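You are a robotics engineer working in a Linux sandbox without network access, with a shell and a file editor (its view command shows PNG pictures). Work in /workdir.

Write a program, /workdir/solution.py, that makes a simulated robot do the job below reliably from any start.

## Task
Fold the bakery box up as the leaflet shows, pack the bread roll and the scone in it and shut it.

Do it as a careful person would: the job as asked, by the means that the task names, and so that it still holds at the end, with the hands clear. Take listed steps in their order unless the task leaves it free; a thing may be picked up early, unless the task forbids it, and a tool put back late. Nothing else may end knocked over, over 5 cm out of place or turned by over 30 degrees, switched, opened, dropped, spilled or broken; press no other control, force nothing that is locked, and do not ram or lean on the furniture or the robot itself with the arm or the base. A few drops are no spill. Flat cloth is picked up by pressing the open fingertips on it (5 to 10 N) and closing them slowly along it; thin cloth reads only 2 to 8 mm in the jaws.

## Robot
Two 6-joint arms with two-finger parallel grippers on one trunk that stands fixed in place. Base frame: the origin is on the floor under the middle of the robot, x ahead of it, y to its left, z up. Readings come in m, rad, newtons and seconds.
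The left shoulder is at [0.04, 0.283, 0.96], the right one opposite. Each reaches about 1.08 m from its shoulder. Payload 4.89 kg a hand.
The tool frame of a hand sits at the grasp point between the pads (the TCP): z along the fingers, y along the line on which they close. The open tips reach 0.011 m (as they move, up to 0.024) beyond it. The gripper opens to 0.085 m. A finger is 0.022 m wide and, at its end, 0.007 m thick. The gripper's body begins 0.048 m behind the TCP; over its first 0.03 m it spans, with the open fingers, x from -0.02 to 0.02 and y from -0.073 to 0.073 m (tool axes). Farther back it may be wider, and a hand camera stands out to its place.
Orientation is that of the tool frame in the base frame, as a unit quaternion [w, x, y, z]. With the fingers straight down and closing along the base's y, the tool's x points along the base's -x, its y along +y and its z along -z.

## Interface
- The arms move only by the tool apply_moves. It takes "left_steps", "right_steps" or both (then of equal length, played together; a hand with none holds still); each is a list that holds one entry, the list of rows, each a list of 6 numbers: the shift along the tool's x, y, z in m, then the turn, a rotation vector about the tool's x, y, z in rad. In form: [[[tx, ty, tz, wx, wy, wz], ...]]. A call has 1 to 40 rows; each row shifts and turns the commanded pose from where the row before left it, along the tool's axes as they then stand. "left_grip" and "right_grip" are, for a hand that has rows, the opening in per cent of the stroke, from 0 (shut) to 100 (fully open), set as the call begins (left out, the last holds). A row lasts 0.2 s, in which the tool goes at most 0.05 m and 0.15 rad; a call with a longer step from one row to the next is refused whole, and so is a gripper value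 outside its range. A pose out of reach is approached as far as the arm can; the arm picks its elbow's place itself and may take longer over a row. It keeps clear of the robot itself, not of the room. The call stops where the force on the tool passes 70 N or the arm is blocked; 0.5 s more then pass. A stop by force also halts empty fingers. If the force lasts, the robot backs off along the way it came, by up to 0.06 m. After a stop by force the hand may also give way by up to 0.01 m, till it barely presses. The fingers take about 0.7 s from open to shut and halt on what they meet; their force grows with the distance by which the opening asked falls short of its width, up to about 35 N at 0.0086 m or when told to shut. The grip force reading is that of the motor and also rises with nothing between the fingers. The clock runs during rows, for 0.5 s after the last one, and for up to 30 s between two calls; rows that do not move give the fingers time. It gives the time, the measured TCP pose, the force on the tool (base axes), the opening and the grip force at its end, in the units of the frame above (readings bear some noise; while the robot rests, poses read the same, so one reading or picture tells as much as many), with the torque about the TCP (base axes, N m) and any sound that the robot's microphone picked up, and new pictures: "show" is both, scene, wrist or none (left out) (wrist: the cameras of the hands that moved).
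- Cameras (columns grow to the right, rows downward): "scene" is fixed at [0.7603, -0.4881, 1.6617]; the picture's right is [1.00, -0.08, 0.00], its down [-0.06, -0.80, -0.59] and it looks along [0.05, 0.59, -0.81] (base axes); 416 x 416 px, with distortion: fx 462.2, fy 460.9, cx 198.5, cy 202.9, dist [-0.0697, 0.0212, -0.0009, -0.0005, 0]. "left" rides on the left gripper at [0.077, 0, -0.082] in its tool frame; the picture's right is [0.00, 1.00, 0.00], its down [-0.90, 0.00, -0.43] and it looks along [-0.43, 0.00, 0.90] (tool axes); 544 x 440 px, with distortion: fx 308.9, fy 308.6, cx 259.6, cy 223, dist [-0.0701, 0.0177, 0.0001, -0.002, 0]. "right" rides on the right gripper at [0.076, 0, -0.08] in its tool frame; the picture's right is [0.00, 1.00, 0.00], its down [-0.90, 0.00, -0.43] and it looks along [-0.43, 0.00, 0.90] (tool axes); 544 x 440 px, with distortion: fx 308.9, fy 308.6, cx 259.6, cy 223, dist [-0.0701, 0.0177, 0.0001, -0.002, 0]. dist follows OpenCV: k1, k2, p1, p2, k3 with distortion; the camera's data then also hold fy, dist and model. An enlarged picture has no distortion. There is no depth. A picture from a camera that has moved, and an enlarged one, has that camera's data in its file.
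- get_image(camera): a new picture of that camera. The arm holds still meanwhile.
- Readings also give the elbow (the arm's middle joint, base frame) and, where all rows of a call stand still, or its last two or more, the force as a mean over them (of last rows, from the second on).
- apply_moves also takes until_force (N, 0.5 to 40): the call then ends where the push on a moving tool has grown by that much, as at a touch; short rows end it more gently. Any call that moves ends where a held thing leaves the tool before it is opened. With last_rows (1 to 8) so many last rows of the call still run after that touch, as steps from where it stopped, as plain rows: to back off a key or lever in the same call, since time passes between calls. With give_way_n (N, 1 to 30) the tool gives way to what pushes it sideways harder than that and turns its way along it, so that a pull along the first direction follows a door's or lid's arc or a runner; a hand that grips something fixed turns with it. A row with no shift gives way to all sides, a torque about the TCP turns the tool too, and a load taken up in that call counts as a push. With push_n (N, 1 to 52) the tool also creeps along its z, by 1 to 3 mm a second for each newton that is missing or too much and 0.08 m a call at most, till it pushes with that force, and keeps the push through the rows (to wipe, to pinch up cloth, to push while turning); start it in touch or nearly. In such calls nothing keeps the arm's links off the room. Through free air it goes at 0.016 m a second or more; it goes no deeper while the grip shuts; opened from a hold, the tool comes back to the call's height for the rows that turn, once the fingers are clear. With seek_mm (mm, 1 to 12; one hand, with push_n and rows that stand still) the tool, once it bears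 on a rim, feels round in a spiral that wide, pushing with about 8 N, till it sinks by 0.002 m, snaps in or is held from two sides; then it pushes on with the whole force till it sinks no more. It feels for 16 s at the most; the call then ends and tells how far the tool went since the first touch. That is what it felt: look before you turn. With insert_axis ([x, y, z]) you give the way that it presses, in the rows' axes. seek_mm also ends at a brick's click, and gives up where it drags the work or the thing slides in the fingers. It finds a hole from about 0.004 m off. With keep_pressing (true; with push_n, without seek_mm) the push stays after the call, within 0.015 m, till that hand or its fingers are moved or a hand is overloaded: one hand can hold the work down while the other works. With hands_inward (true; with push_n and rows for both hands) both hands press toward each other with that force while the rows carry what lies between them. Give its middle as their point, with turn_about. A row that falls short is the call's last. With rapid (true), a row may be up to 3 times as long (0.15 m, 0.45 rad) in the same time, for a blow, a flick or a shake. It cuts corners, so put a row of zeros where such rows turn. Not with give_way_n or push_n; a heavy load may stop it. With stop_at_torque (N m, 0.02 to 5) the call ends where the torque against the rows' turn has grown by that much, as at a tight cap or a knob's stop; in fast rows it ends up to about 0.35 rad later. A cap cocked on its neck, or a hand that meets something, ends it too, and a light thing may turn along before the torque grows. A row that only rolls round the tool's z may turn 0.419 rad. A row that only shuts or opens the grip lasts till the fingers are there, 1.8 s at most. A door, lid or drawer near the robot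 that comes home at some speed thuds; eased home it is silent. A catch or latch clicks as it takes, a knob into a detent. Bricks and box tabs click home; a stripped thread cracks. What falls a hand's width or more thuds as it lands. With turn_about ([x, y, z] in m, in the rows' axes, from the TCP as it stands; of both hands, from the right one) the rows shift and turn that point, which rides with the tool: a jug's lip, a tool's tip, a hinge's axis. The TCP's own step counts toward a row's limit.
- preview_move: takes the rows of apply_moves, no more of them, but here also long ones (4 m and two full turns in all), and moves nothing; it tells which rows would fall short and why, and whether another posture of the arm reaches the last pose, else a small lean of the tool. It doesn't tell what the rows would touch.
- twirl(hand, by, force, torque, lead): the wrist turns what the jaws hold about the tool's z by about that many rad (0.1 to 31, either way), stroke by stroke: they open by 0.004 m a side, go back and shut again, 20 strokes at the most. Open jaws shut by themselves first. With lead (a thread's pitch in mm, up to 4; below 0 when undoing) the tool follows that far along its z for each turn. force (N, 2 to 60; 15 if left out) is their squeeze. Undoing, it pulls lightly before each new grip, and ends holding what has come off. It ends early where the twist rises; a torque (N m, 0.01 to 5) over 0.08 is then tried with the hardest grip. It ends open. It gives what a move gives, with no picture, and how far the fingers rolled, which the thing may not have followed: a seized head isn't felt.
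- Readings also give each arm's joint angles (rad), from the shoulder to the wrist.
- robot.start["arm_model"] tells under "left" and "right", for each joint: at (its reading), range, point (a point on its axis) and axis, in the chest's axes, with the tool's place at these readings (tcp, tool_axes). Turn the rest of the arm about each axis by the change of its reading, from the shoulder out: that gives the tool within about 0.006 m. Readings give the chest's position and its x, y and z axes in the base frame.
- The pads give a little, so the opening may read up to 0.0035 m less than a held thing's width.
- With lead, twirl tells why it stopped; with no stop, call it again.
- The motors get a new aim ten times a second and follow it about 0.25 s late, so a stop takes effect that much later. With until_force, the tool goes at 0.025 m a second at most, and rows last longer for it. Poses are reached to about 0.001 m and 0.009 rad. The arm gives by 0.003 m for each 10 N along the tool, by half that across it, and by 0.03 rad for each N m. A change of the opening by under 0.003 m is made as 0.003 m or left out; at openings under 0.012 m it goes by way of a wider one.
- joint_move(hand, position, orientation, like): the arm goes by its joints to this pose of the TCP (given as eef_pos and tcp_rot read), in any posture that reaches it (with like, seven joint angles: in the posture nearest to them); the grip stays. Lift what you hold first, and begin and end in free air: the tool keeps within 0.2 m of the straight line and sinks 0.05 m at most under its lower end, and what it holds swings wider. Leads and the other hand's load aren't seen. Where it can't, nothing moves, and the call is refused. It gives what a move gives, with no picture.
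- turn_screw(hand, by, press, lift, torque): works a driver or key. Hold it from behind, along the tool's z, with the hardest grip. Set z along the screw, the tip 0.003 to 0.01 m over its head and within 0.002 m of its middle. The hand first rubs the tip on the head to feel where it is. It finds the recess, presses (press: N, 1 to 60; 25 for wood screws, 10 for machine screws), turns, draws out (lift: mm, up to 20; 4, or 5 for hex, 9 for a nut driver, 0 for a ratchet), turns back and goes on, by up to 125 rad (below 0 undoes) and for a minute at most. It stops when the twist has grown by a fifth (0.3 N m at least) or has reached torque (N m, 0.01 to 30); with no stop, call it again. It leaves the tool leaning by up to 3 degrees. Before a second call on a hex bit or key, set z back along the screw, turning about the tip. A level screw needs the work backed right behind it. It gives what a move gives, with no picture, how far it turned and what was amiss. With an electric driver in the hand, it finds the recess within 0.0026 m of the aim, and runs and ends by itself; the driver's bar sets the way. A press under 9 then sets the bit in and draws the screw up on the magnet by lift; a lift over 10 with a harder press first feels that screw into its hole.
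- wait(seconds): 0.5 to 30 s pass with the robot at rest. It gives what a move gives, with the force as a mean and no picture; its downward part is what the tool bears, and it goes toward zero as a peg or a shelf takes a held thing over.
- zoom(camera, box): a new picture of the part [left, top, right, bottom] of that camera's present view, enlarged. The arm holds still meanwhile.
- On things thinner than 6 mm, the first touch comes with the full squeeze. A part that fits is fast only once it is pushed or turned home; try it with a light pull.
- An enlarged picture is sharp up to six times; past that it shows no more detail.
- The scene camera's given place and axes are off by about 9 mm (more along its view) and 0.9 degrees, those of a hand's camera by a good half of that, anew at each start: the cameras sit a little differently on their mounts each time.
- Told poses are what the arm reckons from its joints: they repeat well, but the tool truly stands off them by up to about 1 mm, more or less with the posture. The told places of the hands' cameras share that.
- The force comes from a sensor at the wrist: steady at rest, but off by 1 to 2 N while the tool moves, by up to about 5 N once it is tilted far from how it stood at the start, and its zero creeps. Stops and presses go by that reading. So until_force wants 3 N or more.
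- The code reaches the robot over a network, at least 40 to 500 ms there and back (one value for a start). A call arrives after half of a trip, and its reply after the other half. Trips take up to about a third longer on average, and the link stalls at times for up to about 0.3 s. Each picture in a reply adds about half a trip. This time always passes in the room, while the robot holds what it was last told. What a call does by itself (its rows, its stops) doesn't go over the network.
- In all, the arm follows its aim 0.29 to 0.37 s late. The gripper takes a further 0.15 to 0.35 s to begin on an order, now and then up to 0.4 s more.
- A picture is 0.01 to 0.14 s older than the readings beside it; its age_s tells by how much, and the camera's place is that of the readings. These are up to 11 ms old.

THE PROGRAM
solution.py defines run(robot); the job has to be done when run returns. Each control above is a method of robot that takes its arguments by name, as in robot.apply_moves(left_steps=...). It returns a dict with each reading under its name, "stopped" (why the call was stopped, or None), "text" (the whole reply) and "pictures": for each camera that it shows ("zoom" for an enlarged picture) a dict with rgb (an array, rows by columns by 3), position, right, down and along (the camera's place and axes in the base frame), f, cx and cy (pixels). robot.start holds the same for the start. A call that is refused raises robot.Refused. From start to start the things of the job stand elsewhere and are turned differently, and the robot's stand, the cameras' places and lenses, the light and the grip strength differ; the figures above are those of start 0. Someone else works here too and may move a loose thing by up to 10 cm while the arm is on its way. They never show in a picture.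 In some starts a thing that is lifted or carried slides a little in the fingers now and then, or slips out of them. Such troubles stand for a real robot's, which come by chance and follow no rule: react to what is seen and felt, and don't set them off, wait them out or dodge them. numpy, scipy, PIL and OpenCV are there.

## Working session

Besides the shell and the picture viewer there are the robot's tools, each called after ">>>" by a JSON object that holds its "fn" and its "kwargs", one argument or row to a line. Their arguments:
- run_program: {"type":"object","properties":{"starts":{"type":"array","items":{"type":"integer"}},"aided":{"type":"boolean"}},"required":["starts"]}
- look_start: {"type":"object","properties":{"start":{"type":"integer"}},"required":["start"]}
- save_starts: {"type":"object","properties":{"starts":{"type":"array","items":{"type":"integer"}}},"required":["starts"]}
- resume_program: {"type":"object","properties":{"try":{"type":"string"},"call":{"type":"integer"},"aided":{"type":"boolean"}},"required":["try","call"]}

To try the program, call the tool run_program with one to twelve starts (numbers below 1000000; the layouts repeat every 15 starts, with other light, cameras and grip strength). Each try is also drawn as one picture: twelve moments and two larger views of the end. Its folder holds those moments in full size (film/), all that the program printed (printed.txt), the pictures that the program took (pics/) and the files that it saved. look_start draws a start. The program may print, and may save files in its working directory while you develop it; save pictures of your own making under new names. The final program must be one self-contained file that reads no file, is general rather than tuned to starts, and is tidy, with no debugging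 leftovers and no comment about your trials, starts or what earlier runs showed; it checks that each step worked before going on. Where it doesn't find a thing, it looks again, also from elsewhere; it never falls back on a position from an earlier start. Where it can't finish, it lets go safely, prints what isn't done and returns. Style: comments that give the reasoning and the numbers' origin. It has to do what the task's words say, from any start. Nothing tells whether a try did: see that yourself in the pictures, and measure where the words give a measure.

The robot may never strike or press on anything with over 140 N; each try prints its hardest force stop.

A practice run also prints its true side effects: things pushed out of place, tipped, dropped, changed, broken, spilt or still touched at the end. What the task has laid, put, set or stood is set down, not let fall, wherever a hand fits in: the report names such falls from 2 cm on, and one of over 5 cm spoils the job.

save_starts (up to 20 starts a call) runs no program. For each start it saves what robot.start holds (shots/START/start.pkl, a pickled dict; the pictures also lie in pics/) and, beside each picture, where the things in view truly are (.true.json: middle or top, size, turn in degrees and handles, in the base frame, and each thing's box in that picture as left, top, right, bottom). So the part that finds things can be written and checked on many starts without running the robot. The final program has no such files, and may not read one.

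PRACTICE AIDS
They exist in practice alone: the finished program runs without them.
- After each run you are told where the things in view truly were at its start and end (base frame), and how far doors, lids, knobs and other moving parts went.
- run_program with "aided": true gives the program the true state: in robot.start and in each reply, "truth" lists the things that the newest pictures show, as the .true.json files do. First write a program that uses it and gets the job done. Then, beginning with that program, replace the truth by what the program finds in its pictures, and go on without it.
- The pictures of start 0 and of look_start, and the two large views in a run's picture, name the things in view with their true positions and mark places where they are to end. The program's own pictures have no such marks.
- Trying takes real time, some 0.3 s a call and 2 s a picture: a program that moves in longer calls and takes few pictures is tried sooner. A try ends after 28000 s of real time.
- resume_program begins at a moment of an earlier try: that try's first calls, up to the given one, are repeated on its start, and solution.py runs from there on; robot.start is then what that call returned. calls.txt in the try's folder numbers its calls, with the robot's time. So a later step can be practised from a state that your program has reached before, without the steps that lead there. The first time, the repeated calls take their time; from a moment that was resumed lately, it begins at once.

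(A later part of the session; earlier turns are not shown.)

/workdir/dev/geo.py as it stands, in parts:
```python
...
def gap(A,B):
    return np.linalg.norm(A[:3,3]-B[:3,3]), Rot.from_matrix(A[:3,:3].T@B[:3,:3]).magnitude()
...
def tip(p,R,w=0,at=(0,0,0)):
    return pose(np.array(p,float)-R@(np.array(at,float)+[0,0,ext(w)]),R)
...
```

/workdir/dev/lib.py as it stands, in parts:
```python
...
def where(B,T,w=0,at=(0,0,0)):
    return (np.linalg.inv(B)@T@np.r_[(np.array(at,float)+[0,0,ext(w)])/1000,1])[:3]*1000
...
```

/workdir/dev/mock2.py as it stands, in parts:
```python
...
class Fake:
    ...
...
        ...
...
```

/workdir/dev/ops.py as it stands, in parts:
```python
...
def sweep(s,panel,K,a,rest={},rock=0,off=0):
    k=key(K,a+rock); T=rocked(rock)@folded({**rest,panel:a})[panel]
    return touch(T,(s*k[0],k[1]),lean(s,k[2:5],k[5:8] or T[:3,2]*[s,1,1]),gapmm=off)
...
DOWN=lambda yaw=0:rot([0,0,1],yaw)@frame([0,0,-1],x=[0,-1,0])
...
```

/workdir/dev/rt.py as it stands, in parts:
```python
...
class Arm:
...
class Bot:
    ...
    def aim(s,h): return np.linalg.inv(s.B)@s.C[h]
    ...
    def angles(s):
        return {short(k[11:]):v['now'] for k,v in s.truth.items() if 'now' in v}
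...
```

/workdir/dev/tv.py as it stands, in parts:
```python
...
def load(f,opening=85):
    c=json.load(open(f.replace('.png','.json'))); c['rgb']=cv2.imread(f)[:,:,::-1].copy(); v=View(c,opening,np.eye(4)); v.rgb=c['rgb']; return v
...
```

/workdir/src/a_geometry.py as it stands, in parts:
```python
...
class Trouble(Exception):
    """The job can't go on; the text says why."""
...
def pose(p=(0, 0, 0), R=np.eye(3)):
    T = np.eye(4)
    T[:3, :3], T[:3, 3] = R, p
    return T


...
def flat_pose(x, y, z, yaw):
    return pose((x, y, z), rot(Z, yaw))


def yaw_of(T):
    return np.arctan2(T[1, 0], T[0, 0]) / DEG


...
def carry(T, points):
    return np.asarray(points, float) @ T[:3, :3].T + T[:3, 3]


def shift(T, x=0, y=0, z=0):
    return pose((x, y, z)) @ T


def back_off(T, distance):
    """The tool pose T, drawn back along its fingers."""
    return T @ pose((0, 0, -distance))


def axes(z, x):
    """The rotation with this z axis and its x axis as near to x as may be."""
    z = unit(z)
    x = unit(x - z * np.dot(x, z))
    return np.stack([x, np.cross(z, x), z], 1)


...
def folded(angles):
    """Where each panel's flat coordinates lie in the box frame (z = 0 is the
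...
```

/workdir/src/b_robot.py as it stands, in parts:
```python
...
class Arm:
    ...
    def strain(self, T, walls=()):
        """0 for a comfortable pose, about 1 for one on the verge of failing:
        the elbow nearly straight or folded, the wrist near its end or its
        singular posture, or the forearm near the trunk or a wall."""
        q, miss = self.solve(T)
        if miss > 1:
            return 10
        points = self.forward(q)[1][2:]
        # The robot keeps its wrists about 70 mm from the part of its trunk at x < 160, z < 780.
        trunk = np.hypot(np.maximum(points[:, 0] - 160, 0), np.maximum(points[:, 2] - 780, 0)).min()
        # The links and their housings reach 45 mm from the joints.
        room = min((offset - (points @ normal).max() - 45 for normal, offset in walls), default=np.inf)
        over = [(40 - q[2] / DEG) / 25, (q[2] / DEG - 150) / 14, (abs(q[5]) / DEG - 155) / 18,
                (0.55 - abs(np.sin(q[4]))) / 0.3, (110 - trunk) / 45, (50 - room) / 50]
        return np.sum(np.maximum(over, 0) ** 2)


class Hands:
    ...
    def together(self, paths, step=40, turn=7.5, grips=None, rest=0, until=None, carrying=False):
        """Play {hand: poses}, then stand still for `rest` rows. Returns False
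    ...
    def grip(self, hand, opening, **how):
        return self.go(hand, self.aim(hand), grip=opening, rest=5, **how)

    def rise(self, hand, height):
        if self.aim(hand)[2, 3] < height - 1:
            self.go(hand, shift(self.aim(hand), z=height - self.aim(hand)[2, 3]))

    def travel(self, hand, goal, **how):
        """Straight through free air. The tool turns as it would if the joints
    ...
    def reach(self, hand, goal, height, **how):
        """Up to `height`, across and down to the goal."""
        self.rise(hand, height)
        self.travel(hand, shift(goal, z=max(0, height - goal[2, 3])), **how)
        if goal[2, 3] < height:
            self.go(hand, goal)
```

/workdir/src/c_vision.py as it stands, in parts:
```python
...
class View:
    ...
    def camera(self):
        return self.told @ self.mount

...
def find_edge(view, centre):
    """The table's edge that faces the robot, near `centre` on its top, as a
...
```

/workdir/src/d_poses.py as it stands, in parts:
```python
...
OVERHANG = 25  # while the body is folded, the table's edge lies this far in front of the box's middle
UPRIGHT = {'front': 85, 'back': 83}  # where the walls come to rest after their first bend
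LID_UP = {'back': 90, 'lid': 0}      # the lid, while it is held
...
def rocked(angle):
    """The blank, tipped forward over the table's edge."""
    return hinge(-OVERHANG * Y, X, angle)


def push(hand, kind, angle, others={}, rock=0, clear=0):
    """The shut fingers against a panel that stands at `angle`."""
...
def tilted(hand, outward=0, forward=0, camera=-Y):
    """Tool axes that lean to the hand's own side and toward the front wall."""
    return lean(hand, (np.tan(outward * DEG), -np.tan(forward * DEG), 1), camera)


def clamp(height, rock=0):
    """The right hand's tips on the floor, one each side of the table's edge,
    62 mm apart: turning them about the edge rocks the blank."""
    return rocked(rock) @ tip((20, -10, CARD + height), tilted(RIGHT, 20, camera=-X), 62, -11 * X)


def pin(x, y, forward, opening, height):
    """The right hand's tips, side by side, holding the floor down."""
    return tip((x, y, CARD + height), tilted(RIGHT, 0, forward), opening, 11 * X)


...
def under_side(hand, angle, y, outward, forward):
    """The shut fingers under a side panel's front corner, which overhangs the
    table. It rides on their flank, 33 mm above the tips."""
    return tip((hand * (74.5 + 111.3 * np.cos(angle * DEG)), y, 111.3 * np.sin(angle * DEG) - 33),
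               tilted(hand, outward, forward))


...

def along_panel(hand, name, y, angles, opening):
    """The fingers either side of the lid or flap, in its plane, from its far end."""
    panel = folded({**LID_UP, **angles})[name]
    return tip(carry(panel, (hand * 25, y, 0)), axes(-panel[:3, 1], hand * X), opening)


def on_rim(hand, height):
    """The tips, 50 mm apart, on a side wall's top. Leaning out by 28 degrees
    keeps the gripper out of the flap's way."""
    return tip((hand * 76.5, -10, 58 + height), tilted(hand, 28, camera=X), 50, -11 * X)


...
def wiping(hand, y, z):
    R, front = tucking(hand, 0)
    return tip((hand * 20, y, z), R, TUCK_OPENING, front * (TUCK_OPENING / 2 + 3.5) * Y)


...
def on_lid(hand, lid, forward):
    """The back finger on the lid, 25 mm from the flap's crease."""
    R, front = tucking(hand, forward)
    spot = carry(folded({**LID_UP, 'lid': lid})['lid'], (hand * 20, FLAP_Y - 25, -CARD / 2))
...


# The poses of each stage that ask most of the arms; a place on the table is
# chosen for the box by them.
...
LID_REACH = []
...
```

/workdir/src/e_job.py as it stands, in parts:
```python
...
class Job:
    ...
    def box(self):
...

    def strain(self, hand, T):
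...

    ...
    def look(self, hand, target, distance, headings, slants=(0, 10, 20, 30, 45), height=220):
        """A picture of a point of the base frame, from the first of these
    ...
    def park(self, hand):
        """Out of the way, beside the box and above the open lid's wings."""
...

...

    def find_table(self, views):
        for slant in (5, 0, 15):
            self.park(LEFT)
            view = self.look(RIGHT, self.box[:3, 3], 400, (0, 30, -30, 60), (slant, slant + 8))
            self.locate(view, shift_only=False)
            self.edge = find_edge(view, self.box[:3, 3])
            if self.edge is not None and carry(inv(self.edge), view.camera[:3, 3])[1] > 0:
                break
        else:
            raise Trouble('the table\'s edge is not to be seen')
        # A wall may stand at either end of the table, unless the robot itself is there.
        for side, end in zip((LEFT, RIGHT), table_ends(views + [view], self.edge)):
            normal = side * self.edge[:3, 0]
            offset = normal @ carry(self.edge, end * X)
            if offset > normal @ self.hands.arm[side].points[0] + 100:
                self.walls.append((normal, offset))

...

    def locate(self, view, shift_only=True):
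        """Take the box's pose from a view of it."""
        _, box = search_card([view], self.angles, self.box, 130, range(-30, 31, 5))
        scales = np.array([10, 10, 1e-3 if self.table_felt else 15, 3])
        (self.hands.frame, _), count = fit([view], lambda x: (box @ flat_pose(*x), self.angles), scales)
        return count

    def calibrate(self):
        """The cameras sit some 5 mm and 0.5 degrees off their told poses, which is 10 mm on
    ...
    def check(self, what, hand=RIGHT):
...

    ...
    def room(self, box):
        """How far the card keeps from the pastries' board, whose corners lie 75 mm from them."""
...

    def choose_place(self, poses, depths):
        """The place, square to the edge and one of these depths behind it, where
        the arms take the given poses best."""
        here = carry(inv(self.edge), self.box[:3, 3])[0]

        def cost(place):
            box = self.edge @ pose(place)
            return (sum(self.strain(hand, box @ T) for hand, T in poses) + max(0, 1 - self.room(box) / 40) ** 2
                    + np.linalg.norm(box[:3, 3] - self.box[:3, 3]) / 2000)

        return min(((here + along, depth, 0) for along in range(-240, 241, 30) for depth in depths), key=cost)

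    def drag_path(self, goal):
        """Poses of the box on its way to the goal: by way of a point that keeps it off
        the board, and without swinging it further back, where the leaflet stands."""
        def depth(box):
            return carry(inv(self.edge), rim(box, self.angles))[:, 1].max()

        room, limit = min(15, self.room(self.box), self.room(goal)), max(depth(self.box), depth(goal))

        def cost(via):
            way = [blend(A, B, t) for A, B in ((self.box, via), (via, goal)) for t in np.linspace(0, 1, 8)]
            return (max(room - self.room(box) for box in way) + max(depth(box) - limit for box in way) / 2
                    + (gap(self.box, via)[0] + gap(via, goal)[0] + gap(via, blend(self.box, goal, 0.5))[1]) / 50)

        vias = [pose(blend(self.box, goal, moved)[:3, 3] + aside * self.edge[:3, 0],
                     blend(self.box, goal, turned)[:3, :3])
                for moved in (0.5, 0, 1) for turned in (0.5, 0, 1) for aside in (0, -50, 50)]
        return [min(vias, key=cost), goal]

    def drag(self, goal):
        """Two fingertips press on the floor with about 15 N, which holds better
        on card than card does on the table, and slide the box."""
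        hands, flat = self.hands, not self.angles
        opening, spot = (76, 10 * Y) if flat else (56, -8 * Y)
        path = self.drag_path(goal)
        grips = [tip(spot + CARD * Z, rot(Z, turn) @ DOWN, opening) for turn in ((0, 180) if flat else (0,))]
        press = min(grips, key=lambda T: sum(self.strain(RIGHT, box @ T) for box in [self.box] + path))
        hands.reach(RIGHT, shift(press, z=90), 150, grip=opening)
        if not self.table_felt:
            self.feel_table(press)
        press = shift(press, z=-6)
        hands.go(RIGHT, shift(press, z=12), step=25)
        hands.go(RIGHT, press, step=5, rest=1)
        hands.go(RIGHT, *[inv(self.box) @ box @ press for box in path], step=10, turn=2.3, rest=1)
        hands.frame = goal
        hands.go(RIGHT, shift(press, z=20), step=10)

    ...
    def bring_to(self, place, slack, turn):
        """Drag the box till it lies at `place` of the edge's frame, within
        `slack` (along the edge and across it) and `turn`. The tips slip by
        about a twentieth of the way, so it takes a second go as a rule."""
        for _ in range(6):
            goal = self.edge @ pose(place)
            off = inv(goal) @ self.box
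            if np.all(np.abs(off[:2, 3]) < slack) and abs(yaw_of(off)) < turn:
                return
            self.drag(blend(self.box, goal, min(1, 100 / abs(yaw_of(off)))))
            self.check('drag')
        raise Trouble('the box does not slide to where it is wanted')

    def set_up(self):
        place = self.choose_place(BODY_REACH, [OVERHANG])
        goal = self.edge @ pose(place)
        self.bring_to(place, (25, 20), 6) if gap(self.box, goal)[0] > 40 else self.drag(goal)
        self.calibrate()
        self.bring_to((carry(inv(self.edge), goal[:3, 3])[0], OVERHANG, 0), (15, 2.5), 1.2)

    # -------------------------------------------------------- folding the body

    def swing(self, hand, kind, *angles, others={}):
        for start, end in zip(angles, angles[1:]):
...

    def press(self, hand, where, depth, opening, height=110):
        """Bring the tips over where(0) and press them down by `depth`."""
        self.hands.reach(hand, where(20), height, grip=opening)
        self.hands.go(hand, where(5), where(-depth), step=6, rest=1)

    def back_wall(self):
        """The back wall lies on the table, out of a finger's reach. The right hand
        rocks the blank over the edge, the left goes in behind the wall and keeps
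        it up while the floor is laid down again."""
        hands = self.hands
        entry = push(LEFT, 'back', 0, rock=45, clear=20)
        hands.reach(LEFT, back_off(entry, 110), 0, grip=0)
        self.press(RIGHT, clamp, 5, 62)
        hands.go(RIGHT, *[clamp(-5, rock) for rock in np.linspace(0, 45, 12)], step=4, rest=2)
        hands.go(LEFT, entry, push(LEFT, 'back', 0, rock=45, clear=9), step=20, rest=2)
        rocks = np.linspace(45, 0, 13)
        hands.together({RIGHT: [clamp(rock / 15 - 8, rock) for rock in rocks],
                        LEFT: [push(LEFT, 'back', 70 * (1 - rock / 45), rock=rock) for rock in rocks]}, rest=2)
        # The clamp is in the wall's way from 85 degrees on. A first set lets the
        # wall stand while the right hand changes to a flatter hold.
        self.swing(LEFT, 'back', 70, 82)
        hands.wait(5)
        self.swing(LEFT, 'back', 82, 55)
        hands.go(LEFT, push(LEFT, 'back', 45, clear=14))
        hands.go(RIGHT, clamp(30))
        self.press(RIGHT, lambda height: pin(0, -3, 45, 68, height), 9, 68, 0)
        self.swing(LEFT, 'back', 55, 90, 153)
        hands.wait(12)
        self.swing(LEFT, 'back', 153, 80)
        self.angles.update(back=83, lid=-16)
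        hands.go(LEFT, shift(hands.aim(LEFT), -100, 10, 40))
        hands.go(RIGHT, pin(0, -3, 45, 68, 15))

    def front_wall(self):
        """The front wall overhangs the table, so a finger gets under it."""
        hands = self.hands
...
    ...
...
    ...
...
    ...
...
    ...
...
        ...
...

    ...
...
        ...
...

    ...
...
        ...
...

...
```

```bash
        self.press(RIGHT, lambda height: pin(42, 10, 10, 50, height), 9, 50)
        start = push(LEFT, 'front', 0)
        hands.reach(LEFT, shift(start, 0, -32, -28), 110, grip=0)
        hands.go(LEFT, shift(start, 0, -5, -28))
        hands.go(LEFT, start, step=8, rest=2)
        self.swing(LEFT, 'front', 0, 150)
        hands.wait(12)
        self.swing(LEFT, 'front', 150, 70)
        self.angles.update(front=82)
        hands.go(LEFT, shift(hands.aim(LEFT), 0, -15, 60))

    def hold_side(self, hand):
        self.press(hand, lambda height: straddle(hand, height), 9, 30)

    def ear(self, hand, kind):
        hands, walls = self.hands, {name: self.angles[name] for name in UPRIGHT}
        entry = push(hand, kind, 0, walls, clear=14)
        hands.reach(hand, back_off(entry, 70), 120, grip=0)
        hands.go(hand, entry, push(hand, kind, 0, walls))
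        self.swing(hand, kind, 0, 152, others=walls)
        hands.wait(5)
        self.swing(hand, kind, 152, 65, others=walls)
        self.angles[kind, hand] = 88
        hands.go(hand, back_off(hands.aim(hand), 70))

    def straighten(self, hand, kind):
        """Bending the ears lets the walls sag outward. A wall under 84 degrees
        holds its ears so high that a side can't roll over them."""
        hands = self.hands
        x, y, z = {'front': (20, -30, 50), 'back': (110, 10, 30)}[kind]
        start = push(hand, kind, 62)
        away = shift(start, hand * x, y, z)
        hands.reach(hand, away, 120, grip=0)
        hands.go(hand, start)
        self.swing(hand, kind, 62, 94)
        hands.wait(2)
        self.swing(hand, kind, 94, 75)
        self.angles[kind] = 86
        hands.go(hand, away)

    def side_wall(self, hand):
        """Lift the side by its overhanging corner, push it up against the ears,
        roll the inner wall over them and pinch the double wall shut."""
        hands, clicks = self.hands, self.hands.clicks
        start = under_side(hand, 0, -44, 35, 8)
        hands.reach(hand, shift(start, hand * 30), 110, grip=0)
        hands.go(hand, start, step=10, rest=1)
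        lift = [(10, -44, 35, 8), (20, -44, 37, 8), (28, -40, 40, 6), (37, -20, 43, 3)]
        hands.go(hand, *[under_side(hand, *key) for key in lift], behind_side(hand, 45, 0, 28, 45, 0), step=10, rest=1)
        hands.go(hand, behind_side(hand, 50, 0, 28, 45, 48), grip=48, step=8, rest=2)
        over = [(60, 0, 32, 45), (75, 0, 36, 45), (90, 0, 38, 45), (90, 15, 38, 45), (90, 30, 36, 45),
                (90, 45, 34, 45), (90, 60, 32, 45), (90, 75, 30, 45), (90, 90, 29, 45), (90, 100, 31, 40),
                (90, 110, 35, 35), (90, 122, 42, 25)]
        hands.go(hand, *[behind_side(hand, *key, 48) for key in over], step=8, rest=2)
        for roll, outward in ((135, 20), (145, 15), (155, 10), (165, 5), (173, 0), (180, 0)):
            around, opening = around_side(hand, roll, outward)
            hands.go(hand, around, grip=opening, step=4, turn=3, rest=3)
        hands.grip(hand, 3)
        self.angles.update(side_angles(hand, 90, 180), front=89, back=89)
        hands.grip(hand, 30)
        if hands.clicks == clicks:  # the tab is over its slot; 12 N on the wall's top send it home
            hands.rise(hand, 105)
            self.press(hand, lambda height: tip((hand * 78, 0, WALL + CARD + height), DOWN), 5, 0, 0)
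            hands.rise(hand, 105)

    def fold_body(self):
        self.back_wall()
        self.check('back')
        self.front_wall()
        self.check('front')
        for hand in (RIGHT, LEFT):
            self.hands.rise(-hand, 110)
            self.park(hand) if hand == RIGHT else self.hands.go(hand, shift(self.hands.aim(hand), hand * 60, z=90))
            self.hold_side(-hand)
            self.ear(hand, 'back ear')
            self.ear(hand, 'front ear')
        self.check('ears')
        self.hold_side(RIGHT)
        self.straighten(LEFT, 'front')
        self.straighten(LEFT, 'back')
        self.check('straight')
        self.hold_side(RIGHT)
        self.side_wall(LEFT)
        self.check('left')
        self.park(RIGHT)
        self.hold_side(LEFT)
        self.side_wall(RIGHT)
        self.check('right')

    # ------------------------------------------------------------------ packing

    def grasp_axes(self, hand, place, other):
        """Axes to take a pastry with: as upright as the arm's reach allows, and with
        the fingers clear of the other pastry. Also how far they lean."""
        def cost(choice):
            forward, heading = choice
            R = rot(Z, heading - 90) @ tilted(RIGHT, 0, forward)
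            crowded = 0 if other is None else max(
                0, 52 - min(np.linalg.norm((place + side * 46 * R[:, 1] - other)[:2]) for side in (-1, 1)))
            return (sum(self.strain(hand, tip(place + z * Z, R, 60)) for z in (-10, 70))
                    + forward / 30 + abs(heading) / 300 + crowded / 8)

        forward, heading = min(((f, h) for f in (0, 8, 16, 24, 32) for h in range(-75, 76, 15)), key=cost)
        return rot(Z, heading - 90) @ tilted(RIGHT, 0, forward), forward

    def sight_pastry(self, hand, place):
        view = self.look(hand, place, 210, (0, 50, -50, 100, -100, 150, -150), (0, 12, 25), 150)
        found = find_pastries(view, place, 130)
        return min((spot for _, spot in found), key=lambda spot: np.linalg.norm(spot - place))

    def pack(self, spot, turn):
        hands = self.hands
        place = self.pastries.pop()
        hand = RIGHT if carry(inv(self.box), place)[0] > 0 else LEFT
        self.park(hand)
        place = self.sight_pastry(hand, place)
        R, forward = self.grasp_axes(hand, place, self.pastries[0] if self.pastries else None)
        R, place = self.box[:3, :3].T @ R, carry(inv(self.box), place)
        low = 11 * np.sin(forward * DEG)

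        def over(z):
            return tip((*place[:2], z + low), R, 52)

        hands.reach(hand, over(90), 130, grip=80)
        self.picture(hand)
        touched = self.feel_down(hand, over(25), 45)
        support = touched[2, 3] - tip((0, 0, low), R, 80)[2, 3]
        hands.go(hand, over(support + 14), step=10)
        opening = 64
        hands.grip(hand, opening)
        while hands.squeeze(hand) < 0.5 and opening > 40:
            opening -= 3.1
            hands.grip(hand, opening)
        opening -= 3.1
        hands.grip(hand, opening)
        hands.go(hand, over(92), step=12, rest=3, carrying=True)
        self.picture(hand)
        R = rot(Z, turn) @ tilted(RIGHT, 0, forward)
        aside = hand * max(215, abs(place[0]))
        hands.go(hand, shift(over(92), aside - place[0]), tip((hand * 215, spot[1], 92 + low), R, 52),
                 tip((*spot, 92 + low), R, 52), step=25, rest=2, carrying=True)
        self.picture(hand)
        hands.go(hand, tip((*spot, 22 + low), R, 52), step=15, carrying=True)
        hands.go(hand, tip((*spot, CARD + 14 + low), R, 52), step=3, rest=2, carrying=True)
        hands.grip(hand, opening + 10)
        hands.go(hand, shift(hands.aim(hand), z=70), step=15)
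        self.check('packed', hand)

    # ---------------------------------------------------------- shutting the lid

    def hold_lid(self, hand):
        """The open fingers come down over the lid, which leans back, draw it upright
        and pinch it 20 mm below the flap's crease."""
        hands = self.hands

        def at(height, y):
            return shift(along_panel(hand, 'lid', LID_Y + height, {}, 0), y=y)

        hands.reach(hand, at(155, 35), 230, grip=80)
        hands.go(hand, at(120, 35), at(105, 25), step=25)
        hands.go(hand, at(105, -8), at(80, -8), grip=22, step=12)
        self.angles.update(LID_UP)
        hands.go(hand, at(80, 0), grip=0, rest=3)

    def wing(self, hand):
        hands = self.hands
        entry = push(hand, 'wing', 0, LID_UP, clear=14)
        hands.reach(hand, shift(entry, hand * 40), 190, grip=0)
        hands.go(hand, entry, push(hand, 'wing', 0, LID_UP))
        self.swing(hand, 'wing', 0, 90, 163, others=LID_UP)
        hands.wait(5)
        self.swing(hand, 'wing', 163, 70, others=LID_UP)
        self.angles['wing', hand] = 95
        hands.go(hand, back_off(hands.aim(hand), 70))

    def let_lid_go(self, hand):
        self.hands.grip(hand, 40)
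        self.hands.go(hand, along_panel(hand, 'lid', LID_Y + 160, {}, 0), step=25)
        self.angles.update(lid=-14)

    def hold_rim(self, hand):
        self.hands.reach(hand, shift(on_rim(hand, 30), hand * 25), 0, grip=50)
        self.hands.go(hand, on_rim(hand, 4), step=15)
        self.hands.go(hand, on_rim(hand, -7), step=4, rest=1)

    def flap(self, hand):
        """The hand that holds the lid slides up onto the flap and turns it over. The flap is
        left at about 60 degrees: its spring against the front wall is what keeps the lid shut."""
        hands = self.hands

        def at(lid, flap):
            return along_panel(hand, 'flap', FLAP_Y + 16, {'lid': lid, 'flap': flap}, 6)

        hands.grip(hand, 6)
        hands.go(hand, at(0, 0), step=15)
        hands.go(hand, *[at(-30 * t, 112 * t) for t in np.linspace(0, 1, 15)], rest=1)
        hands.wait(4)
        hands.go(hand, *[at(-30 + 14 * t, 112 - 50 * t) for t in np.linspace(0, 1, 7)])
        self.angles.update(flap=62, lid=-13)
        hands.grip(hand, 30)
        hands.go(hand, back_off(hands.aim(hand), 50))

    def tuck(self, hand):
        """A finger wipes the lid forward, slides over its crease and bends the flap to
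        110 degrees, so that it points into the box; the other finger pushes the lid home."""
        hands = self.hands
        hands.travel(hand, wiping(hand, 40, 205), grip=TUCK_OPENING)
        hands.go(hand, wiping(hand, 102, 200), wiping(hand, 102, 132))
        hands.go(hand, wiping(hand, 60, 134), wiping(hand, 20, 132), step=12, rest=1)
        hands.go(hand, wiping(hand, -15, 126), on_flap(hand, 46, 62, 20, -8), step=10, rest=1)
        hands.go(hand, *[on_flap(hand, 46 + 6 * t, 62 + 48 * t, 20 + 5 * t, -8 + 25 * t)
                         for t in np.linspace(0, 1, 8)], step=8, rest=1)
        hands.go(hand, *[on_lid(hand, lid, lid - 35) for lid in np.linspace(53, 70, 8)], step=6, rest=1)
        hands.go(hand, *[on_lid(hand, *key) for key in ((72, 24), (76, 12), (83, 3), (90, -2))],
                 step=6, turn=4, rest=1)
        hands.go(hand, shift(hands.aim(hand), z=-3), rest=1)
        hands.wait(12)
        self.angles.update(lid=90, flap=90)
        hands.go(hand, shift(hands.aim(hand), z=40), step=5, rest=3)

    def shut(self):
        # The hand that is nearer the lid shuts it.
        hand = min((RIGHT, LEFT), key=lambda hand: self.strain(hand, self.box @ wiping(hand, 102, 200)))
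        self.park(hand)
        self.hold_lid(-hand)
        self.wing(hand)
        self.let_lid_go(-hand)
        self.check('wing', -hand)
        self.park(-hand)
        self.hold_lid(hand)
        self.wing(-hand)
        self.hold_rim(-hand)
        self.flap(hand)
        self.tuck(hand)
        self.hands.go(-hand, on_rim(-hand, 40), step=10)
        self.check('shut', hand)
        self.park(hand)

    def pack_all(self):
        for spot, turn in (((-28, 14), 0), ((31, -4), 22)):
            self.pack(spot, turn)

    def move_in(self):
        self.bring_to(self.choose_place(LID_REACH, (62, 90, 120)), (20, 8), 6)

    STAGES = ('survey', 'set_up', 'fold_body', 'move_in', 'pack_all', 'shut')
E
cat > dev/mock2.py <<'E'
"""offline kinematic robot running the real steps with true poses; reports reach and clearances"""
import sys,pickle,glob,json,inspect
sys.path.insert(0,'/workdir/dev'); import chk
exec(compile(''.join(open(f).read() for f in sorted(glob.glob('/workdir/src/[a-e]_*.py'))),'ALL','exec'))
EDGES={0:(45,458),4:(45,498),5:(0,500),7:(0,600),8:(0,600),9:(0,650),**{k:(0,550) for k in (1,2,3,6,13)},**{k:(0,400) for k in (10,11,12,14)}}
def things(s):
    th={}
    for f in glob.glob(f'/workdir/shots/{s}/pics/*.true.json'):
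        for t in json.load(open(f))['things']: th[t['name']]=t
    return th
OLD={'front':'F','back':'B','lid':'lid','flap':'tuck'}; OK={'front ear':'fe','back ear':'be','outer':'ow','top':'wt','inner':'iw','wing':'lw'}
def old(a): return {OLD[k] if k in OLD else 'lr'[k[1]>0]+OK[k[0]]:v for k,v in a.items()}
class Fake:
    def __init__(s,n,card):
        s.start=pickle.load(open(f'/workdir/shots/{n}/start.pkl','rb')); s.r=dict(s.start); s.log={}; s.t=0; s.card=card; s.calls=0
    def wait(s,seconds): s.t+=seconds; return s.r
    def apply_moves(s,**k):
        H=s.job.hands; s.calls+=1
        fr=[f for f in inspect.stack() if f.filename=='ALL' and isinstance(f.frame.f_locals.get('self'),Job)]
        tag='/'.join(f.function for f in fr[::-1][1:3]); L=s.log.setdefault(tag,{}); stop=None
        def low(key,v,note=''):
            if v<L.get(key,(1e9,))[0]: L[key]=(v,note)
        n=max(len(k.get(NAME[h]+'_steps',[[]])[0]) for h in NAME); s.t+=0.2*n+0.7
        for h in NAME:
            if NAME[h]+'_grip' in k: s.r[NAME[h]+'_gripper_width']=k[NAME[h]+'_grip']*0.00085; s.r[NAME[h]+'_finger_force']=1. if k[NAME[h]+'_grip']*0.85<52 else 0
        for i in range(n):
            mv=[h for h in NAME if NAME[h]+'_steps' in k and np.abs(k[NAME[h]+'_steps'][0][i]).max()>1e-9]
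            for h in mv:
                w=np.array(k[NAME[h]+'_steps'][0][i]); assert np.linalg.norm(w[:3])<=0.05 and np.linalg.norm(w[3:])<=0.15,(tag,w)
                s.T[h]=s.T[h]@pose(w[:3]*1000,cv2.Rodrigues(w[3:])[0])
            if 'until_force' in k and s.T[mv[0]][2,3]-tip_length(H.opening(mv[0]))<(751 if 'pack' in tag else 741.5): stop='as much as was asked'
            for h in mv:
                q,e=chk.ARM[NAME[h]].ik(s.T[h],s.q[h]); s.q[h]=q if e<1 else s.q[h]; c='LR'[h>0]
                low(c+'err',1-e); low(c+'q3lo',q[2]/D_-22); low(c+'q3hi',159-q[2]/D_); low(c+'q6',170-abs(q[5])/D_); low(c+'s5',abs(np.sin(q[4]))*100-35)
                if i%3==0 or i==n-1:
                    sp=[chk.spheres(NAME[g],s.T[g],H.opening(g),s.q[g]) for g in (h,-h)]; _,P,r,_=sp[0]
                    low(c+'body',chk.keepout(NAME[h],s.T[h],q)[0]+10)
                    low(c+'wall',s.wall[1]-(P@s.wall[0]+r).max()-25)
                    d=np.linalg.norm(P[:,None]-sp[1][1][None],axis=2)-r[:,None]-sp[1][2][None]; a,b=np.unravel_index(d.argmin(),d.shape); low('arms',d.min()-20,sp[0][0][a]+'/'+sp[1][0][b])
                if s.card and 'survey' not in [f.function for f in fr]:
                    for d,p,g in chk.clear(inv(H.frame)@s.T[h],H.opening(h),old(s.job.angles),-carry(inv(s.job.edge),H.frame[:3,3])[1],None,6): low(c+'>'+p,d-6,g)
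            if stop: break
        for h in NAME:
            x,y,z,w=Rotation.from_matrix(s.T[h][:3,:3]).as_quat(); s.r[NAME[h]+'_eef_pos']=list(s.T[h][:3,3]/1000); s.r[NAME[h]+'_tcp_rot']=[w,x,y,z]; s.r[NAME[h]+'_joint angles']=list(np.insert(s.q[h],2,0))
        s.r['stopped']=stop; return dict(s.r)
D_=DEG
class MJ(Job):
    def picture(s,h):
        class V: camera=s.hands.measured(h)@CAMERA; hand=h
        return V
    def locate(s,*a,**k): return 200
def go(n,card=False):
    global search_card,fit,find_edge,table_ends,find_pastries
    R=Fake(n,card); J=MJ(R); R.job=J; R.T={h:J.hands.measured(h) for h in NAME}; R.q={h:J.hands.arm[h].solve(R.T[h])[0] for h in NAME}
    th={**things(n),**things(n+15)}; b=th['bakery box']; B=flat_pose(b['centre'][0]*1000,b['centre'][1]*1000,740,b['yaw']); a,d=EDGES[n%15]
    E=flat_pose(0,0,740,a-90)@pose(d*Y); ends=(-600,600) if a==0 else (-160,1040); R.wall=(E[:3,0],E[:3,0]@carry(E,ends[1]*X))
    P=[np.array(th[k]['centre'])*1000 for k in ('bread roll','scone')]
    search_card=lambda *a:(1,B); fit=lambda v,m,sc,*a:(m(0*sc),200); find_edge=lambda v,c:E@pose(carry(inv(E),c)[0]*X)
    table_ends=lambda v,e:np.array(ends)-carry(inv(E),e[:3,3])[0]; find_pastries=lambda v,c,r:[(1,p) for p in P if np.linalg.norm(p-c)<r]
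    o=''
    try:
        for st in J.STAGES:
            getattr(J,st)()
            if st in('set_up','move_in'): o+=' %s'%J.box[:2,3].round()
    except Trouble as e: o+=' TROUBLE %s in %s'%(e,st)
    print('==',n,o,'t %.0f calls %d'%(R.t,R.calls))
    for tag,L in R.log.items():
        bad=['%s %.0f%s'%(k,v[0]+6*('>' in k),':'+v[1] if v[1] else '') for k,v in L.items() if v[0]<0]
        if bad: print('   ',tag,' '.join(bad))
if __name__=='__main__':
    for a in sys.argv[1:]: go(int(a.rstrip('c')),a.endswith('c'))
E
(python3 dev/mock2.py 14 0 > /tmp/o1 2>&1 & python3 dev/mock2.py 9 4 >/tmp/o2 2>&1; wait); cat /tmp/o1 /tmp/o2
```

```text
== 14  [425.  13.] [462.  13.] t 704 calls 304
    look Rwall -1
    back_wall/swing arms -3:pad+/pad+
== 0  TROUBLE a pose is out of the right arm's reach in survey t 11 calls 7
== 9  [675.  30.] [712.   0.] t 721 calls 304
    find_both_pastries/look Rwall -10
    back_wall Lq3lo -4
    back_wall/swing arms -3:pad+/pad+
    pack Rwall -12
== 4  TROUBLE a pose is out of the right arm's reach in survey t 11 calls 7
```

```bash
cd /workdir; python3 - <<'E'
import re
p='src/e_job.py'; s=open(p).read()
a=s.index('    def find_table(self'); b=s.index('        # A wall may stand')
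s=s[:a]+'''    def find_table(self, views):
        """Its front edge: roughly from the first views, then from right above it."""
        centre = self.box[:3, 3]
        edges = [find_edge(view, centre) for view in views]
        for rough in [edge for edge in edges if edge is not None] + [flat_pose(*centre - 150 * X, -90)]:
            target = carry(rough, (carry(inv(rough), centre)[0], 120, 0))
            hand = LEFT if target[1] > 0 else RIGHT
            self.park(-hand)
            view = self.look(hand, target, 400, yaw_of(rough) + 90 + np.array([0, 30, -30, 60, -60]), (8, 13))
            self.edge = find_edge(view, centre)
            if self.edge is not None and carry(inv(self.edge), view.camera[:3, 3])[1] > 0:
                self.locate(view)
                break
        else:
            raise Trouble("the table's edge is not to be seen")
'''+s[b:]
s=s.replace("def locate(self, view, shift_only=True)","def locate(self, view)")
s=s.replace("""        self.bring_to(place, (25, 20), 6) if gap(self.box, goal)[0] > 40 else self.drag(goal)
""","""        self.bring_to(place, (25, 20), 6)
""")
s=s.replace("""        hands.reach(RIGHT, shift(press, z=90), 150, grip=opening)
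""","""        self.park(LEFT)
        hands.reach(RIGHT, shift(press, z=90), 150, grip=opening)
""")
open(p,'w').write(s)
p='src/b_robot.py'; s=open(p).read(); s=s.replace("(50 - room) / 50","(60 - room) / 45"); open(p,'w').write(s)
E
(python3 dev/mock2.py 0 5 7 11 > /tmp/o1 2>&1 & python3 dev/mock2.py 9 4 8 12 >/tmp/o2 2>&1; wait); cat /tmp/o1 /tmp/o2
```

```text
== 0  [666.  17.] [586. 149.] t 734 calls 306
    back_wall/swing arms -3:pad+/pad+
    check/look_at_box Lq3hi -3 arms -49:sbox/w2
    front_wall arms -39:coup+/w2
    front_wall/swing arms -8:w3/w2
    pack Rerr -42 Rq3lo -20
    wing Lq3hi -4 Rq3lo -2
    flap Ls5 -6
== 5  [525. -26.] [562. -26.] t 711 calls 305
    back_wall/swing arms -3:pad+/pad+
== 7  [625.  19.] [662.  19.] t 707 calls 305
    back_wall/swing arms -3:pad+/pad+
== 11  [425.  -4.] [462.  -4.] t 706 calls 305
    look Rwall -6
    back_wall/swing arms -3:pad+/pad+
== 9  [675.  30.] [712.   0.] t 723 calls 304
    find_both_pastries/look Rwall -10
    back_wall Lq3lo -4
    back_wall/swing arms -3:pad+/pad+
    pack Rwall -20
== 4  [664.  76.] [520. 272.] TROUBLE a pose is out of the right arm's reach in shut t 584 calls 251
    bring_to/drag Rq3lo -15
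    back_wall/swing arms -3:pad+/pad+
    check/look_at_box arms -46:sbox/w2
    front_wall arms -36:sbox/w2
    front_wall/swing arms -4:sbox/w2
    pack Rerr -31 Rq3lo -20
== 8  [625. -23.] [662. -23.] t 719 calls 304
    back_wall/swing arms -3:pad+/pad+
    pack Rwall -1
== 12  [425.   2.] [462.   2.] t 706 calls 304
    back_wall/swing arms -3:pad+/pad+
```

```bash
cd /workdir; cat > /tmp/a.py <<'E'
import sys; sys.path.insert(0,'/workdir/dev')
from mock2 import *
st=pickle.load(open('/workdir/shots/4/start.pkl','rb')); A={h:Arm(st,h) for h in NAME}
def Ps(h): return {'wing':shift(push(h,'wing',0,LID_UP,clear=14),h*40),'wing0':push(h,'wing',0,LID_UP),'wing163':push(h,'wing',163,LID_UP),'w70':back_off(push(h,'wing',70,LID_UP),70),'lidtop':shift(along_panel(h,'lid',LID_Y+155,{},0),y=35),
   'flap':along_panel(h,'flap',FLAP_Y+16,{'lid':-30,'flap':112},6),'flapoff':back_off(along_panel(h,'flap',FLAP_Y+16,{'lid':-16,'flap':62},6),50),'wipe':wiping(h,102,200),'rim':on_rim(h,0),'lid70':on_lid(h,70,35)}
for d in (458,498):
  E=flat_pose(0,0,740,-45)@pose(d*Y); R=[]
  for t in (0,-15,-30,-45):
    best=[]
    for al in range(180,480,30):
      for dep in (62,90,120):
        if dep<51*np.cos(t*DEG)+81*abs(np.sin(t*DEG))+5: continue
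        B=E@flat_pose(al,dep,0,t); S={h:{k:A[h].strain(B@T) for k,T in Ps(h).items()} for h in NAME}
        for m in NAME:
            use={**{'LR'[h>0]+k:S[h][k] for h in NAME for k in ('wing','wing0','wing163','w70','lidtop')},**{'LR'[m>0]+k:S[m][k] for k in('flap','flapoff','wipe','lid70')},'rim':S[-m]['rim']}
            best.append((sum(use.values()),B[:2,3].round(),dep,m,{k:round(float(v),1) for k,v in use.items() if v>0.15}))
    print(d,t,*min(best,key=lambda b:b[0]))
E
python3 /tmp/a.py
```

```text
458 0 2.089385745378064 [601. 134.] 62 -1 {'Lw70': 0.4, 'Rwing': 0.6, 'Rlidtop': 0.2, 'Lflap': 0.8}
458 -15 1.0608383578908966 [600. 175.] 90 -1 {'Rlidtop': 1.0}
458 -30 0.3252840249548256 [578. 197.] 90 -1 {'Rlidtop': 0.3}
458 -45 0.7875830091258975 [600. 218.] 120 -1 {'Rlidtop': 0.8}
498 0 21.02711729641848 [544. 247.] 62 -1 {'Lwing': 0.3, 'Lwing0': 0.2, 'Lw70': 10.0, 'Rwing': 0.3, 'Rlidtop': 10.0, 'Lflap': 0.2}
498 -15 10.0 [585. 288.] 120 -1 {'Rlidtop': 10.0}
498 -30 10.0 [564. 310.] 120 -1 {'Rlidtop': 10.0}
498 -45 10.0 [564. 310.] 120 -1 {'Rlidtop': 10.0}
```

```bash
cd /workdir; python3 - <<'E'
p='src/d_poses.py'; s=open(p).read()
s=s.replace('''def clamp(height, rock=0):
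    """The right hand's tips on the floor, one each side of the table's edge,
    62 mm apart: turning them about the edge rocks the blank."""
    return rocked(rock) @ tip((20, -10, CARD + height), tilted(RIGHT, 20, camera=-X), 62, -11 * X)


def pin(x, y, forward, opening, height):
    """The right hand's tips, side by side, holding the floor down."""
    return tip((x, y, CARD + height), tilted(RIGHT, 0, forward), opening, 11 * X)
''','''def clamp(hand, height, rock=0):
    """The tips on the floor, one each side of the table's edge, 62 mm apart:
    turning them about the edge rocks the blank."""
    return rocked(rock) @ tip((hand * 20, -10, CARD + height), tilted(hand, 20, camera=-X), 62, -11 * X)


def low_pin(hand, height):
    """The tips, 68 mm apart, holding the floor down from under the back wall's sweep."""
    return tip((0, -3, CARD + height), tilted(hand, 0, 45), 68, 11 * X)


def side_pin(hand, height):
    """The tips, 50 mm apart, holding the floor down beside the front wall's sweep."""
    return tip((hand * 42, 10, CARD + height), tilted(hand, 0, 10), 50, 11 * X)
''')
s=s.replace('''def along_panel(hand, name, y, angles, opening):
    """The fingers either side of the lid or flap, in its plane, from its far end."""
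    panel = folded({**LID_UP, **angles})[name]
    return tip(carry(panel, (hand * 25, y, 0)), axes(-panel[:3, 1], hand * X), opening)
''','''def astride_lid(hand, height, y, outward):
    """The fingers either side of the upright lid, `height` above its crease."""
    return tip((hand * (25 + outward / 5), 51 + y, CARD / 2 + WALL + height + outward / 12),
               tilted(hand, outward, camera=X))


def astride_flap(hand, lid, flap):
    """The fingers, 6 mm apart, either side of the flap, from its far end."""
    panel = folded({**LID_UP, 'lid': lid, 'flap': flap})['flap']
    return tip(carry(panel, (hand * 25, FLAP_Y + 16, 0)), axes(-panel[:3, 1], hand * X), 6)
''')
s=s[:s.index('# The poses of each stage')]+'''def body_reach(lead):
    """The poses that ask most of the arms while the body is folded."""
    poses = [(-lead, back_off(push(-lead, 'back', 0, rock=45, clear=20), 110)), (lead, clamp(lead, -5, 45)),
             (lead, shift(push(lead, 'front', 0), 0, -32, -28))]
    for hand in NAME:
        poses += [(hand, back_off(push(hand, kind, 0, UPRIGHT, clear=14), 70)) for kind in ('back ear', 'front ear')]
        poses += [(hand, shift(under_side(hand, 0, -44, 35, 8), hand * 30))]
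    return poses


def lid_reach(lead):
    """The same while the lid is shut by the hand `lead`."""
    poses = [(-lead, astride_lid(-lead, 155, 35, 25)), (lead, astride_lid(lead, 155, 35, 0)),
             (lead, astride_flap(lead, -30, 112)), (lead, wiping(lead, 102, 200))]
    for hand in NAME:
        poses += [(hand, shift(push(hand, 'wing', 0, LID_UP, clear=14), hand * 40)),
                  (hand, back_off(push(hand, 'wing', 70, LID_UP), 70))]
    return poses
'''
open(p,'w').write(s)
p='src/e_job.py'; s=open(p).read()
def sub(a,b,new):
    global s
    i=s.index(a); j=s.index(b,i); s=s[:i]+new+s[j:]
sub('    def choose_place','    def drag_path','''    def choose_place(self, reach, leads, stands):
        """Where the arms take a stage's poses best: the place in the edge's frame, with
        one of the given (depth, turn), and which hand is to lead."""
        here = carry(inv(self.edge), self.box[:3, 3])[0]
        poses = {lead: reach(lead) for lead in leads}

        def cost(choice):
            box = self.edge @ choice[0]
            distance, turn = gap(box, self.box)
            return (sum(self.strain(hand, box @ T) for hand, T in poses[choice[1]])
                    + max(0, 1 - self.room(box) / 40) ** 2 + distance / 2000 + turn / 200)

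        def best(middle, offsets):
            return min(((flat_pose(middle + along, depth, 0, turn), lead)
                        for along in offsets for depth, turn in stands for lead in leads), key=cost)

        return best(best(here, range(-180, 181, 90))[0][0, 3], (0, -25, 25, -50, 50))

''')
s=s.replace('''            goal = self.edge @ pose(place)
            off =''','''            goal = self.edge @ place
            off =''')
sub('    def set_up','    # ------','''    def set_up(self):
        # The hand whose shoulder lies more in front of the box leads.
        lead = LEFT if yaw_of(self.edge) < -105 else RIGHT
        place, self.lead = self.choose_place(body_reach, [lead], [(OVERHANG, 0)])
        self.bring_to(place, (25, 20), 6)
        goal = self.edge @ place
        self.calibrate()
        self.bring_to(pose((carry(inv(self.edge), goal[:3, 3])[0], OVERHANG, 0)), (15, 2.5), 1.2)

''')
sub('    def press(self','    def ear(self','''    def press(self, hand, where, depth, opening, height=110):
        """Bring the tips over where(hand, 0) and press them down by `depth`."""
        self.hands.reach(hand, where(hand, 20), height, grip=opening)
        self.hands.go(hand, where(hand, 5), where(hand, -depth), step=6, rest=1)

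    def back_wall(self):
        """The back wall lies on the table, out of a finger's reach. One hand rocks
        the blank over the edge, the other goes in behind the wall and keeps it up
        while the floor is laid down again."""
        hands, holder, hand = self.hands, self.lead, -self.lead
        entry = push(hand, 'back', 0, rock=45, clear=20)
        self.press(holder, clamp, 5, 62)
        hands.reach(hand, back_off(entry, 110), 0, grip=0)
        hands.go(holder, *[clamp(holder, -5, rock) for rock in np.linspace(0, 45, 12)], step=4, rest=2)
        hands.go(hand, entry, push(hand, 'back', 0, rock=45, clear=9), step=20, rest=2)
        rocks = np.linspace(45, 0, 13)
        hands.together({holder: [clamp(holder, rock / 15 - 8, rock) for rock in rocks],
                        hand: [push(hand, 'back', 70 * (1 - rock / 45), rock=rock) for rock in rocks]}, rest=2)
        # The clamp is in the wall's way from 85 degrees on. A first set lets the
        # wall stand while the holder changes to a flatter hold.
        self.swing(hand, 'back', 70, 82)
        hands.wait(5)
        self.swing(hand, 'back', 82, 55)
        hands.go(hand, push(hand, 'back', 45, clear=14))
        hands.go(holder, clamp(holder, 30))
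        self.press(holder, low_pin, 9, 68, 0)
        self.swing(hand, 'back', 55, 90, 153)
        hands.wait(12)
        self.swing(hand, 'back', 153, 80)
        self.angles.update(back=83, lid=-16)
        hands.go(hand, shift(hands.aim(hand), hand * 100, 10, 40))
        hands.go(holder, low_pin(holder, 15))

    def front_wall(self):
        """The front wall overhangs the table, so a finger gets under it."""
        hands, hand = self.hands, self.lead
        start = push(hand, 'front', 0)
        hands.reach(hand, shift(start, hand * 60, -32, 110), 110, grip=0)
        self.press(-hand, side_pin, 9, 50)
        hands.go(hand, shift(start, 0, -32, 60), shift(start, 0, -32, -28), shift(start, 0, -5, -28))
        hands.go(hand, start, step=8, rest=2)
        self.swing(hand, 'front', 0, 150)
        hands.wait(12)
        self.swing(hand, 'front', 150, 70)
        self.angles.update(front=82)
        hands.go(hand, shift(hands.aim(hand), 0, -15, 60), shift(hands.aim(hand), hand * 80, -15, 80))

    def hold_side(self, hand):
        self.press(hand, straddle, 9, 30)

''')
s=s.replace("lambda height: tip((hand * 78, 0, WALL + CARD + height), DOWN), 5, 0, 0)","on_top, 5, 0, 0)")
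sub('    def fold_body','    # ------','''    def fold_body(self):
        hands, lead = self.hands, self.lead
        self.back_wall()
        self.check('back', lead)
        self.front_wall()
        self.check('front', -lead)
        for hand in (lead, -lead):
            self.hold_side(-hand)
            self.ear(hand, 'back ear')
            self.ear(hand, 'front ear')
            hands.rise(-hand, 110)
        self.check('ears', lead)
        self.hold_side(lead)
        self.straighten(-lead, 'back')
        self.hold_side(-lead)
        hands.rise(lead, 110)
        self.straighten(lead, 'front')
        self.check('straight', -lead)
        for hand in (lead, -lead):
            self.hold_side(-hand)
            self.side_wall(hand)
            self.check('side', hand)

''')
sub('        def at(height, y):','    def wing(','''        def at(height, y):
            return astride_lid(hand, height, y, outward)

        hands.reach(hand, at(155, 35), 225, grip=80)
        hands.go(hand, at(120, 35), at(105, 25), step=25)
        hands.go(hand, at(105, -8), at(80, -8), grip=22, step=12)
        self.angles.update(LID_UP)
        hands.go(hand, at(80, 0), grip=0, rest=3)

''')
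s=s.replace("def hold_lid(self, hand):","def hold_lid(self, hand, outward):")
s=s.replace("self.hands.go(hand, along_panel(hand, 'lid', LID_Y + 160, {}, 0), step=25)","self.hands.go(hand, shift(self.hands.aim(hand), z=80), step=25)")
sub("        def at(lid, flap):","        self.angles.update(flap=62",'''        hands.grip(hand, 6)
        hands.go(hand, astride_flap(hand, 0, 0), step=15)
        hands.go(hand, *[astride_flap(hand, -30 * t, 112 * t) for t in np.linspace(0, 1, 15)], rest=1)
        hands.wait(4)
        hands.go(hand, *[astride_flap(hand, -30 + 14 * t, 112 - 50 * t) for t in np.linspace(0, 1, 7)])
''')
s=s.replace('''        hands = self.hands

        hands.grip(hand, 6)''','''        hands = self.hands
        hands.grip(hand, 6)''')
sub("        # The hand that is nearer the lid","        self.wing(hand)","        hand = self.lead\n        self.park(hand)\n        self.hold_lid(-hand, 25)\n")
s=s.replace("self.hold_lid(hand)\n","self.hold_lid(hand, 0)\n")
s=s.replace("        self.bring_to(self.choose_place(LID_REACH, (62, 90, 120)), (20, 8), 6)\n","""        stands = [(62, 0), (100, 0), (95, 15), (95, -15), (120, 30), (120, -30)]
        place, self.lead = self.choose_place(lid_reach, (RIGHT, LEFT), stands)
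        self.bring_to(place, (20, 8), 6)
""")
s=s.replace("""        aside = hand * max(215, abs(place[0]))
        hands.go(hand, shift(over(92), aside - place[0]), tip((hand * 215, spot[1], 92 + low), R, 52),
                 tip((*spot, 92 + low), R, 52), step=25, rest=2, carrying=True)
""","""        if abs(place[0]) < 190 and place[1] > 20:  # round the open lid
            hands.go(hand, shift(over(92), hand * 190 - place[0]), step=25, carrying=True)
        hands.travel(hand, tip((hand * 190, 20, 92 + low), R, 52), step=25, carrying=True)
        hands.go(hand, tip((*spot, 92 + low), R, 52), step=25, rest=2, carrying=True)
""")
open(p,'w').write(s)
p='src/d_poses.py'; s=open(p).read()
s=s.replace('''def astride_lid(''','''def on_top(hand, height):
    """The shut fingers on the middle of a side wall's top."""
    return tip((hand * 78, 0, CARD + WALL + height), DOWN)


def astride_lid(''')
open(p,'w').write(s)
p='dev/mock2.py'; s=open(p).read()
s=s.replace("tag='/'.join(f.function for f in fr[::-1][1:3]);","tag=' '.join('%s'%f.function+(':%s'%f.code_context if 0 else '') for f in fr[::-1][1:4])+' '+(SRC[fr[0].lineno-1].strip()[:0]);").replace("D_=DEG","D_=DEG; SRC=''.join(open(f).read() for f in sorted(glob.glob('/workdir/src/[a-e]_*.py'))).split('\\n')")
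s=s.replace("def low(key,v,note=''):\n            if v<L.get(key,(1e9,))[0]: L[key]=(v,note)","def low(key,v,note=''):\n            if v<L.get(key,(1e9,))[0]: L[key]=(v,note+'@'+'.'.join(str(f.lineno-OFF) for f in fr[::-1][:3]))").replace("class MJ","OFF=len(SRC)-len(open('/workdir/src/e_job.py').read().split('\\n'))\nclass MJ")
s=s.replace("o+=' %s'%J.box[:2,3].round()","o+=' %s %.0f %d'%(J.box[:2,3].round(),yaw_of(J.box),J.lead)")
open(p,'w').write(s)
E
(python3 dev/mock2.py 0 14 > /tmp/o1 2>&1 & python3 dev/mock2.py 4 9 >/tmp/o2 2>&1; wait); cat /tmp/o1 /tmp/o2
```

```text
== 0  [670.  13.] -45 1 [627. 190.] -75 -1 t 742 calls 312
    back_wall swing  arms -3:pad+/pad+@351.274.246
== 14  [425.  13.] -90 1 [462.  13.] -90 1 t 712 calls 311
    look  Rwall -1:@56.33
    back_wall swing  arms -3:pad+/pad+@351.274.246
== 4  [667.  72.] -45 1 [572. 302.] -75 -1 t 741 calls 312
    bring_to drag  Rq3lo -15:@236.228.191 arms -25:w2/knuck-@524.228.199
    bring_to drag feel_table  Rq3lo -2:@236.228.193
    bring_to check look_at_box  Rq3lo -3:@524.229.137
    back_wall swing  arms -3:pad+/pad+@351.274.246
    pack check look_at_box  arms -5:coup+/coup-@519.430.137
== 9  [675.  25.] -90 1 [712.  25.] -90 -1 t 724 calls 310
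    find_both_pastries look  Rwall -10:@66.97.33
    back_wall  Lq3lo -4:@351.260
    back_wall swing  arms -3:pad+/pad+@351.274.246
```

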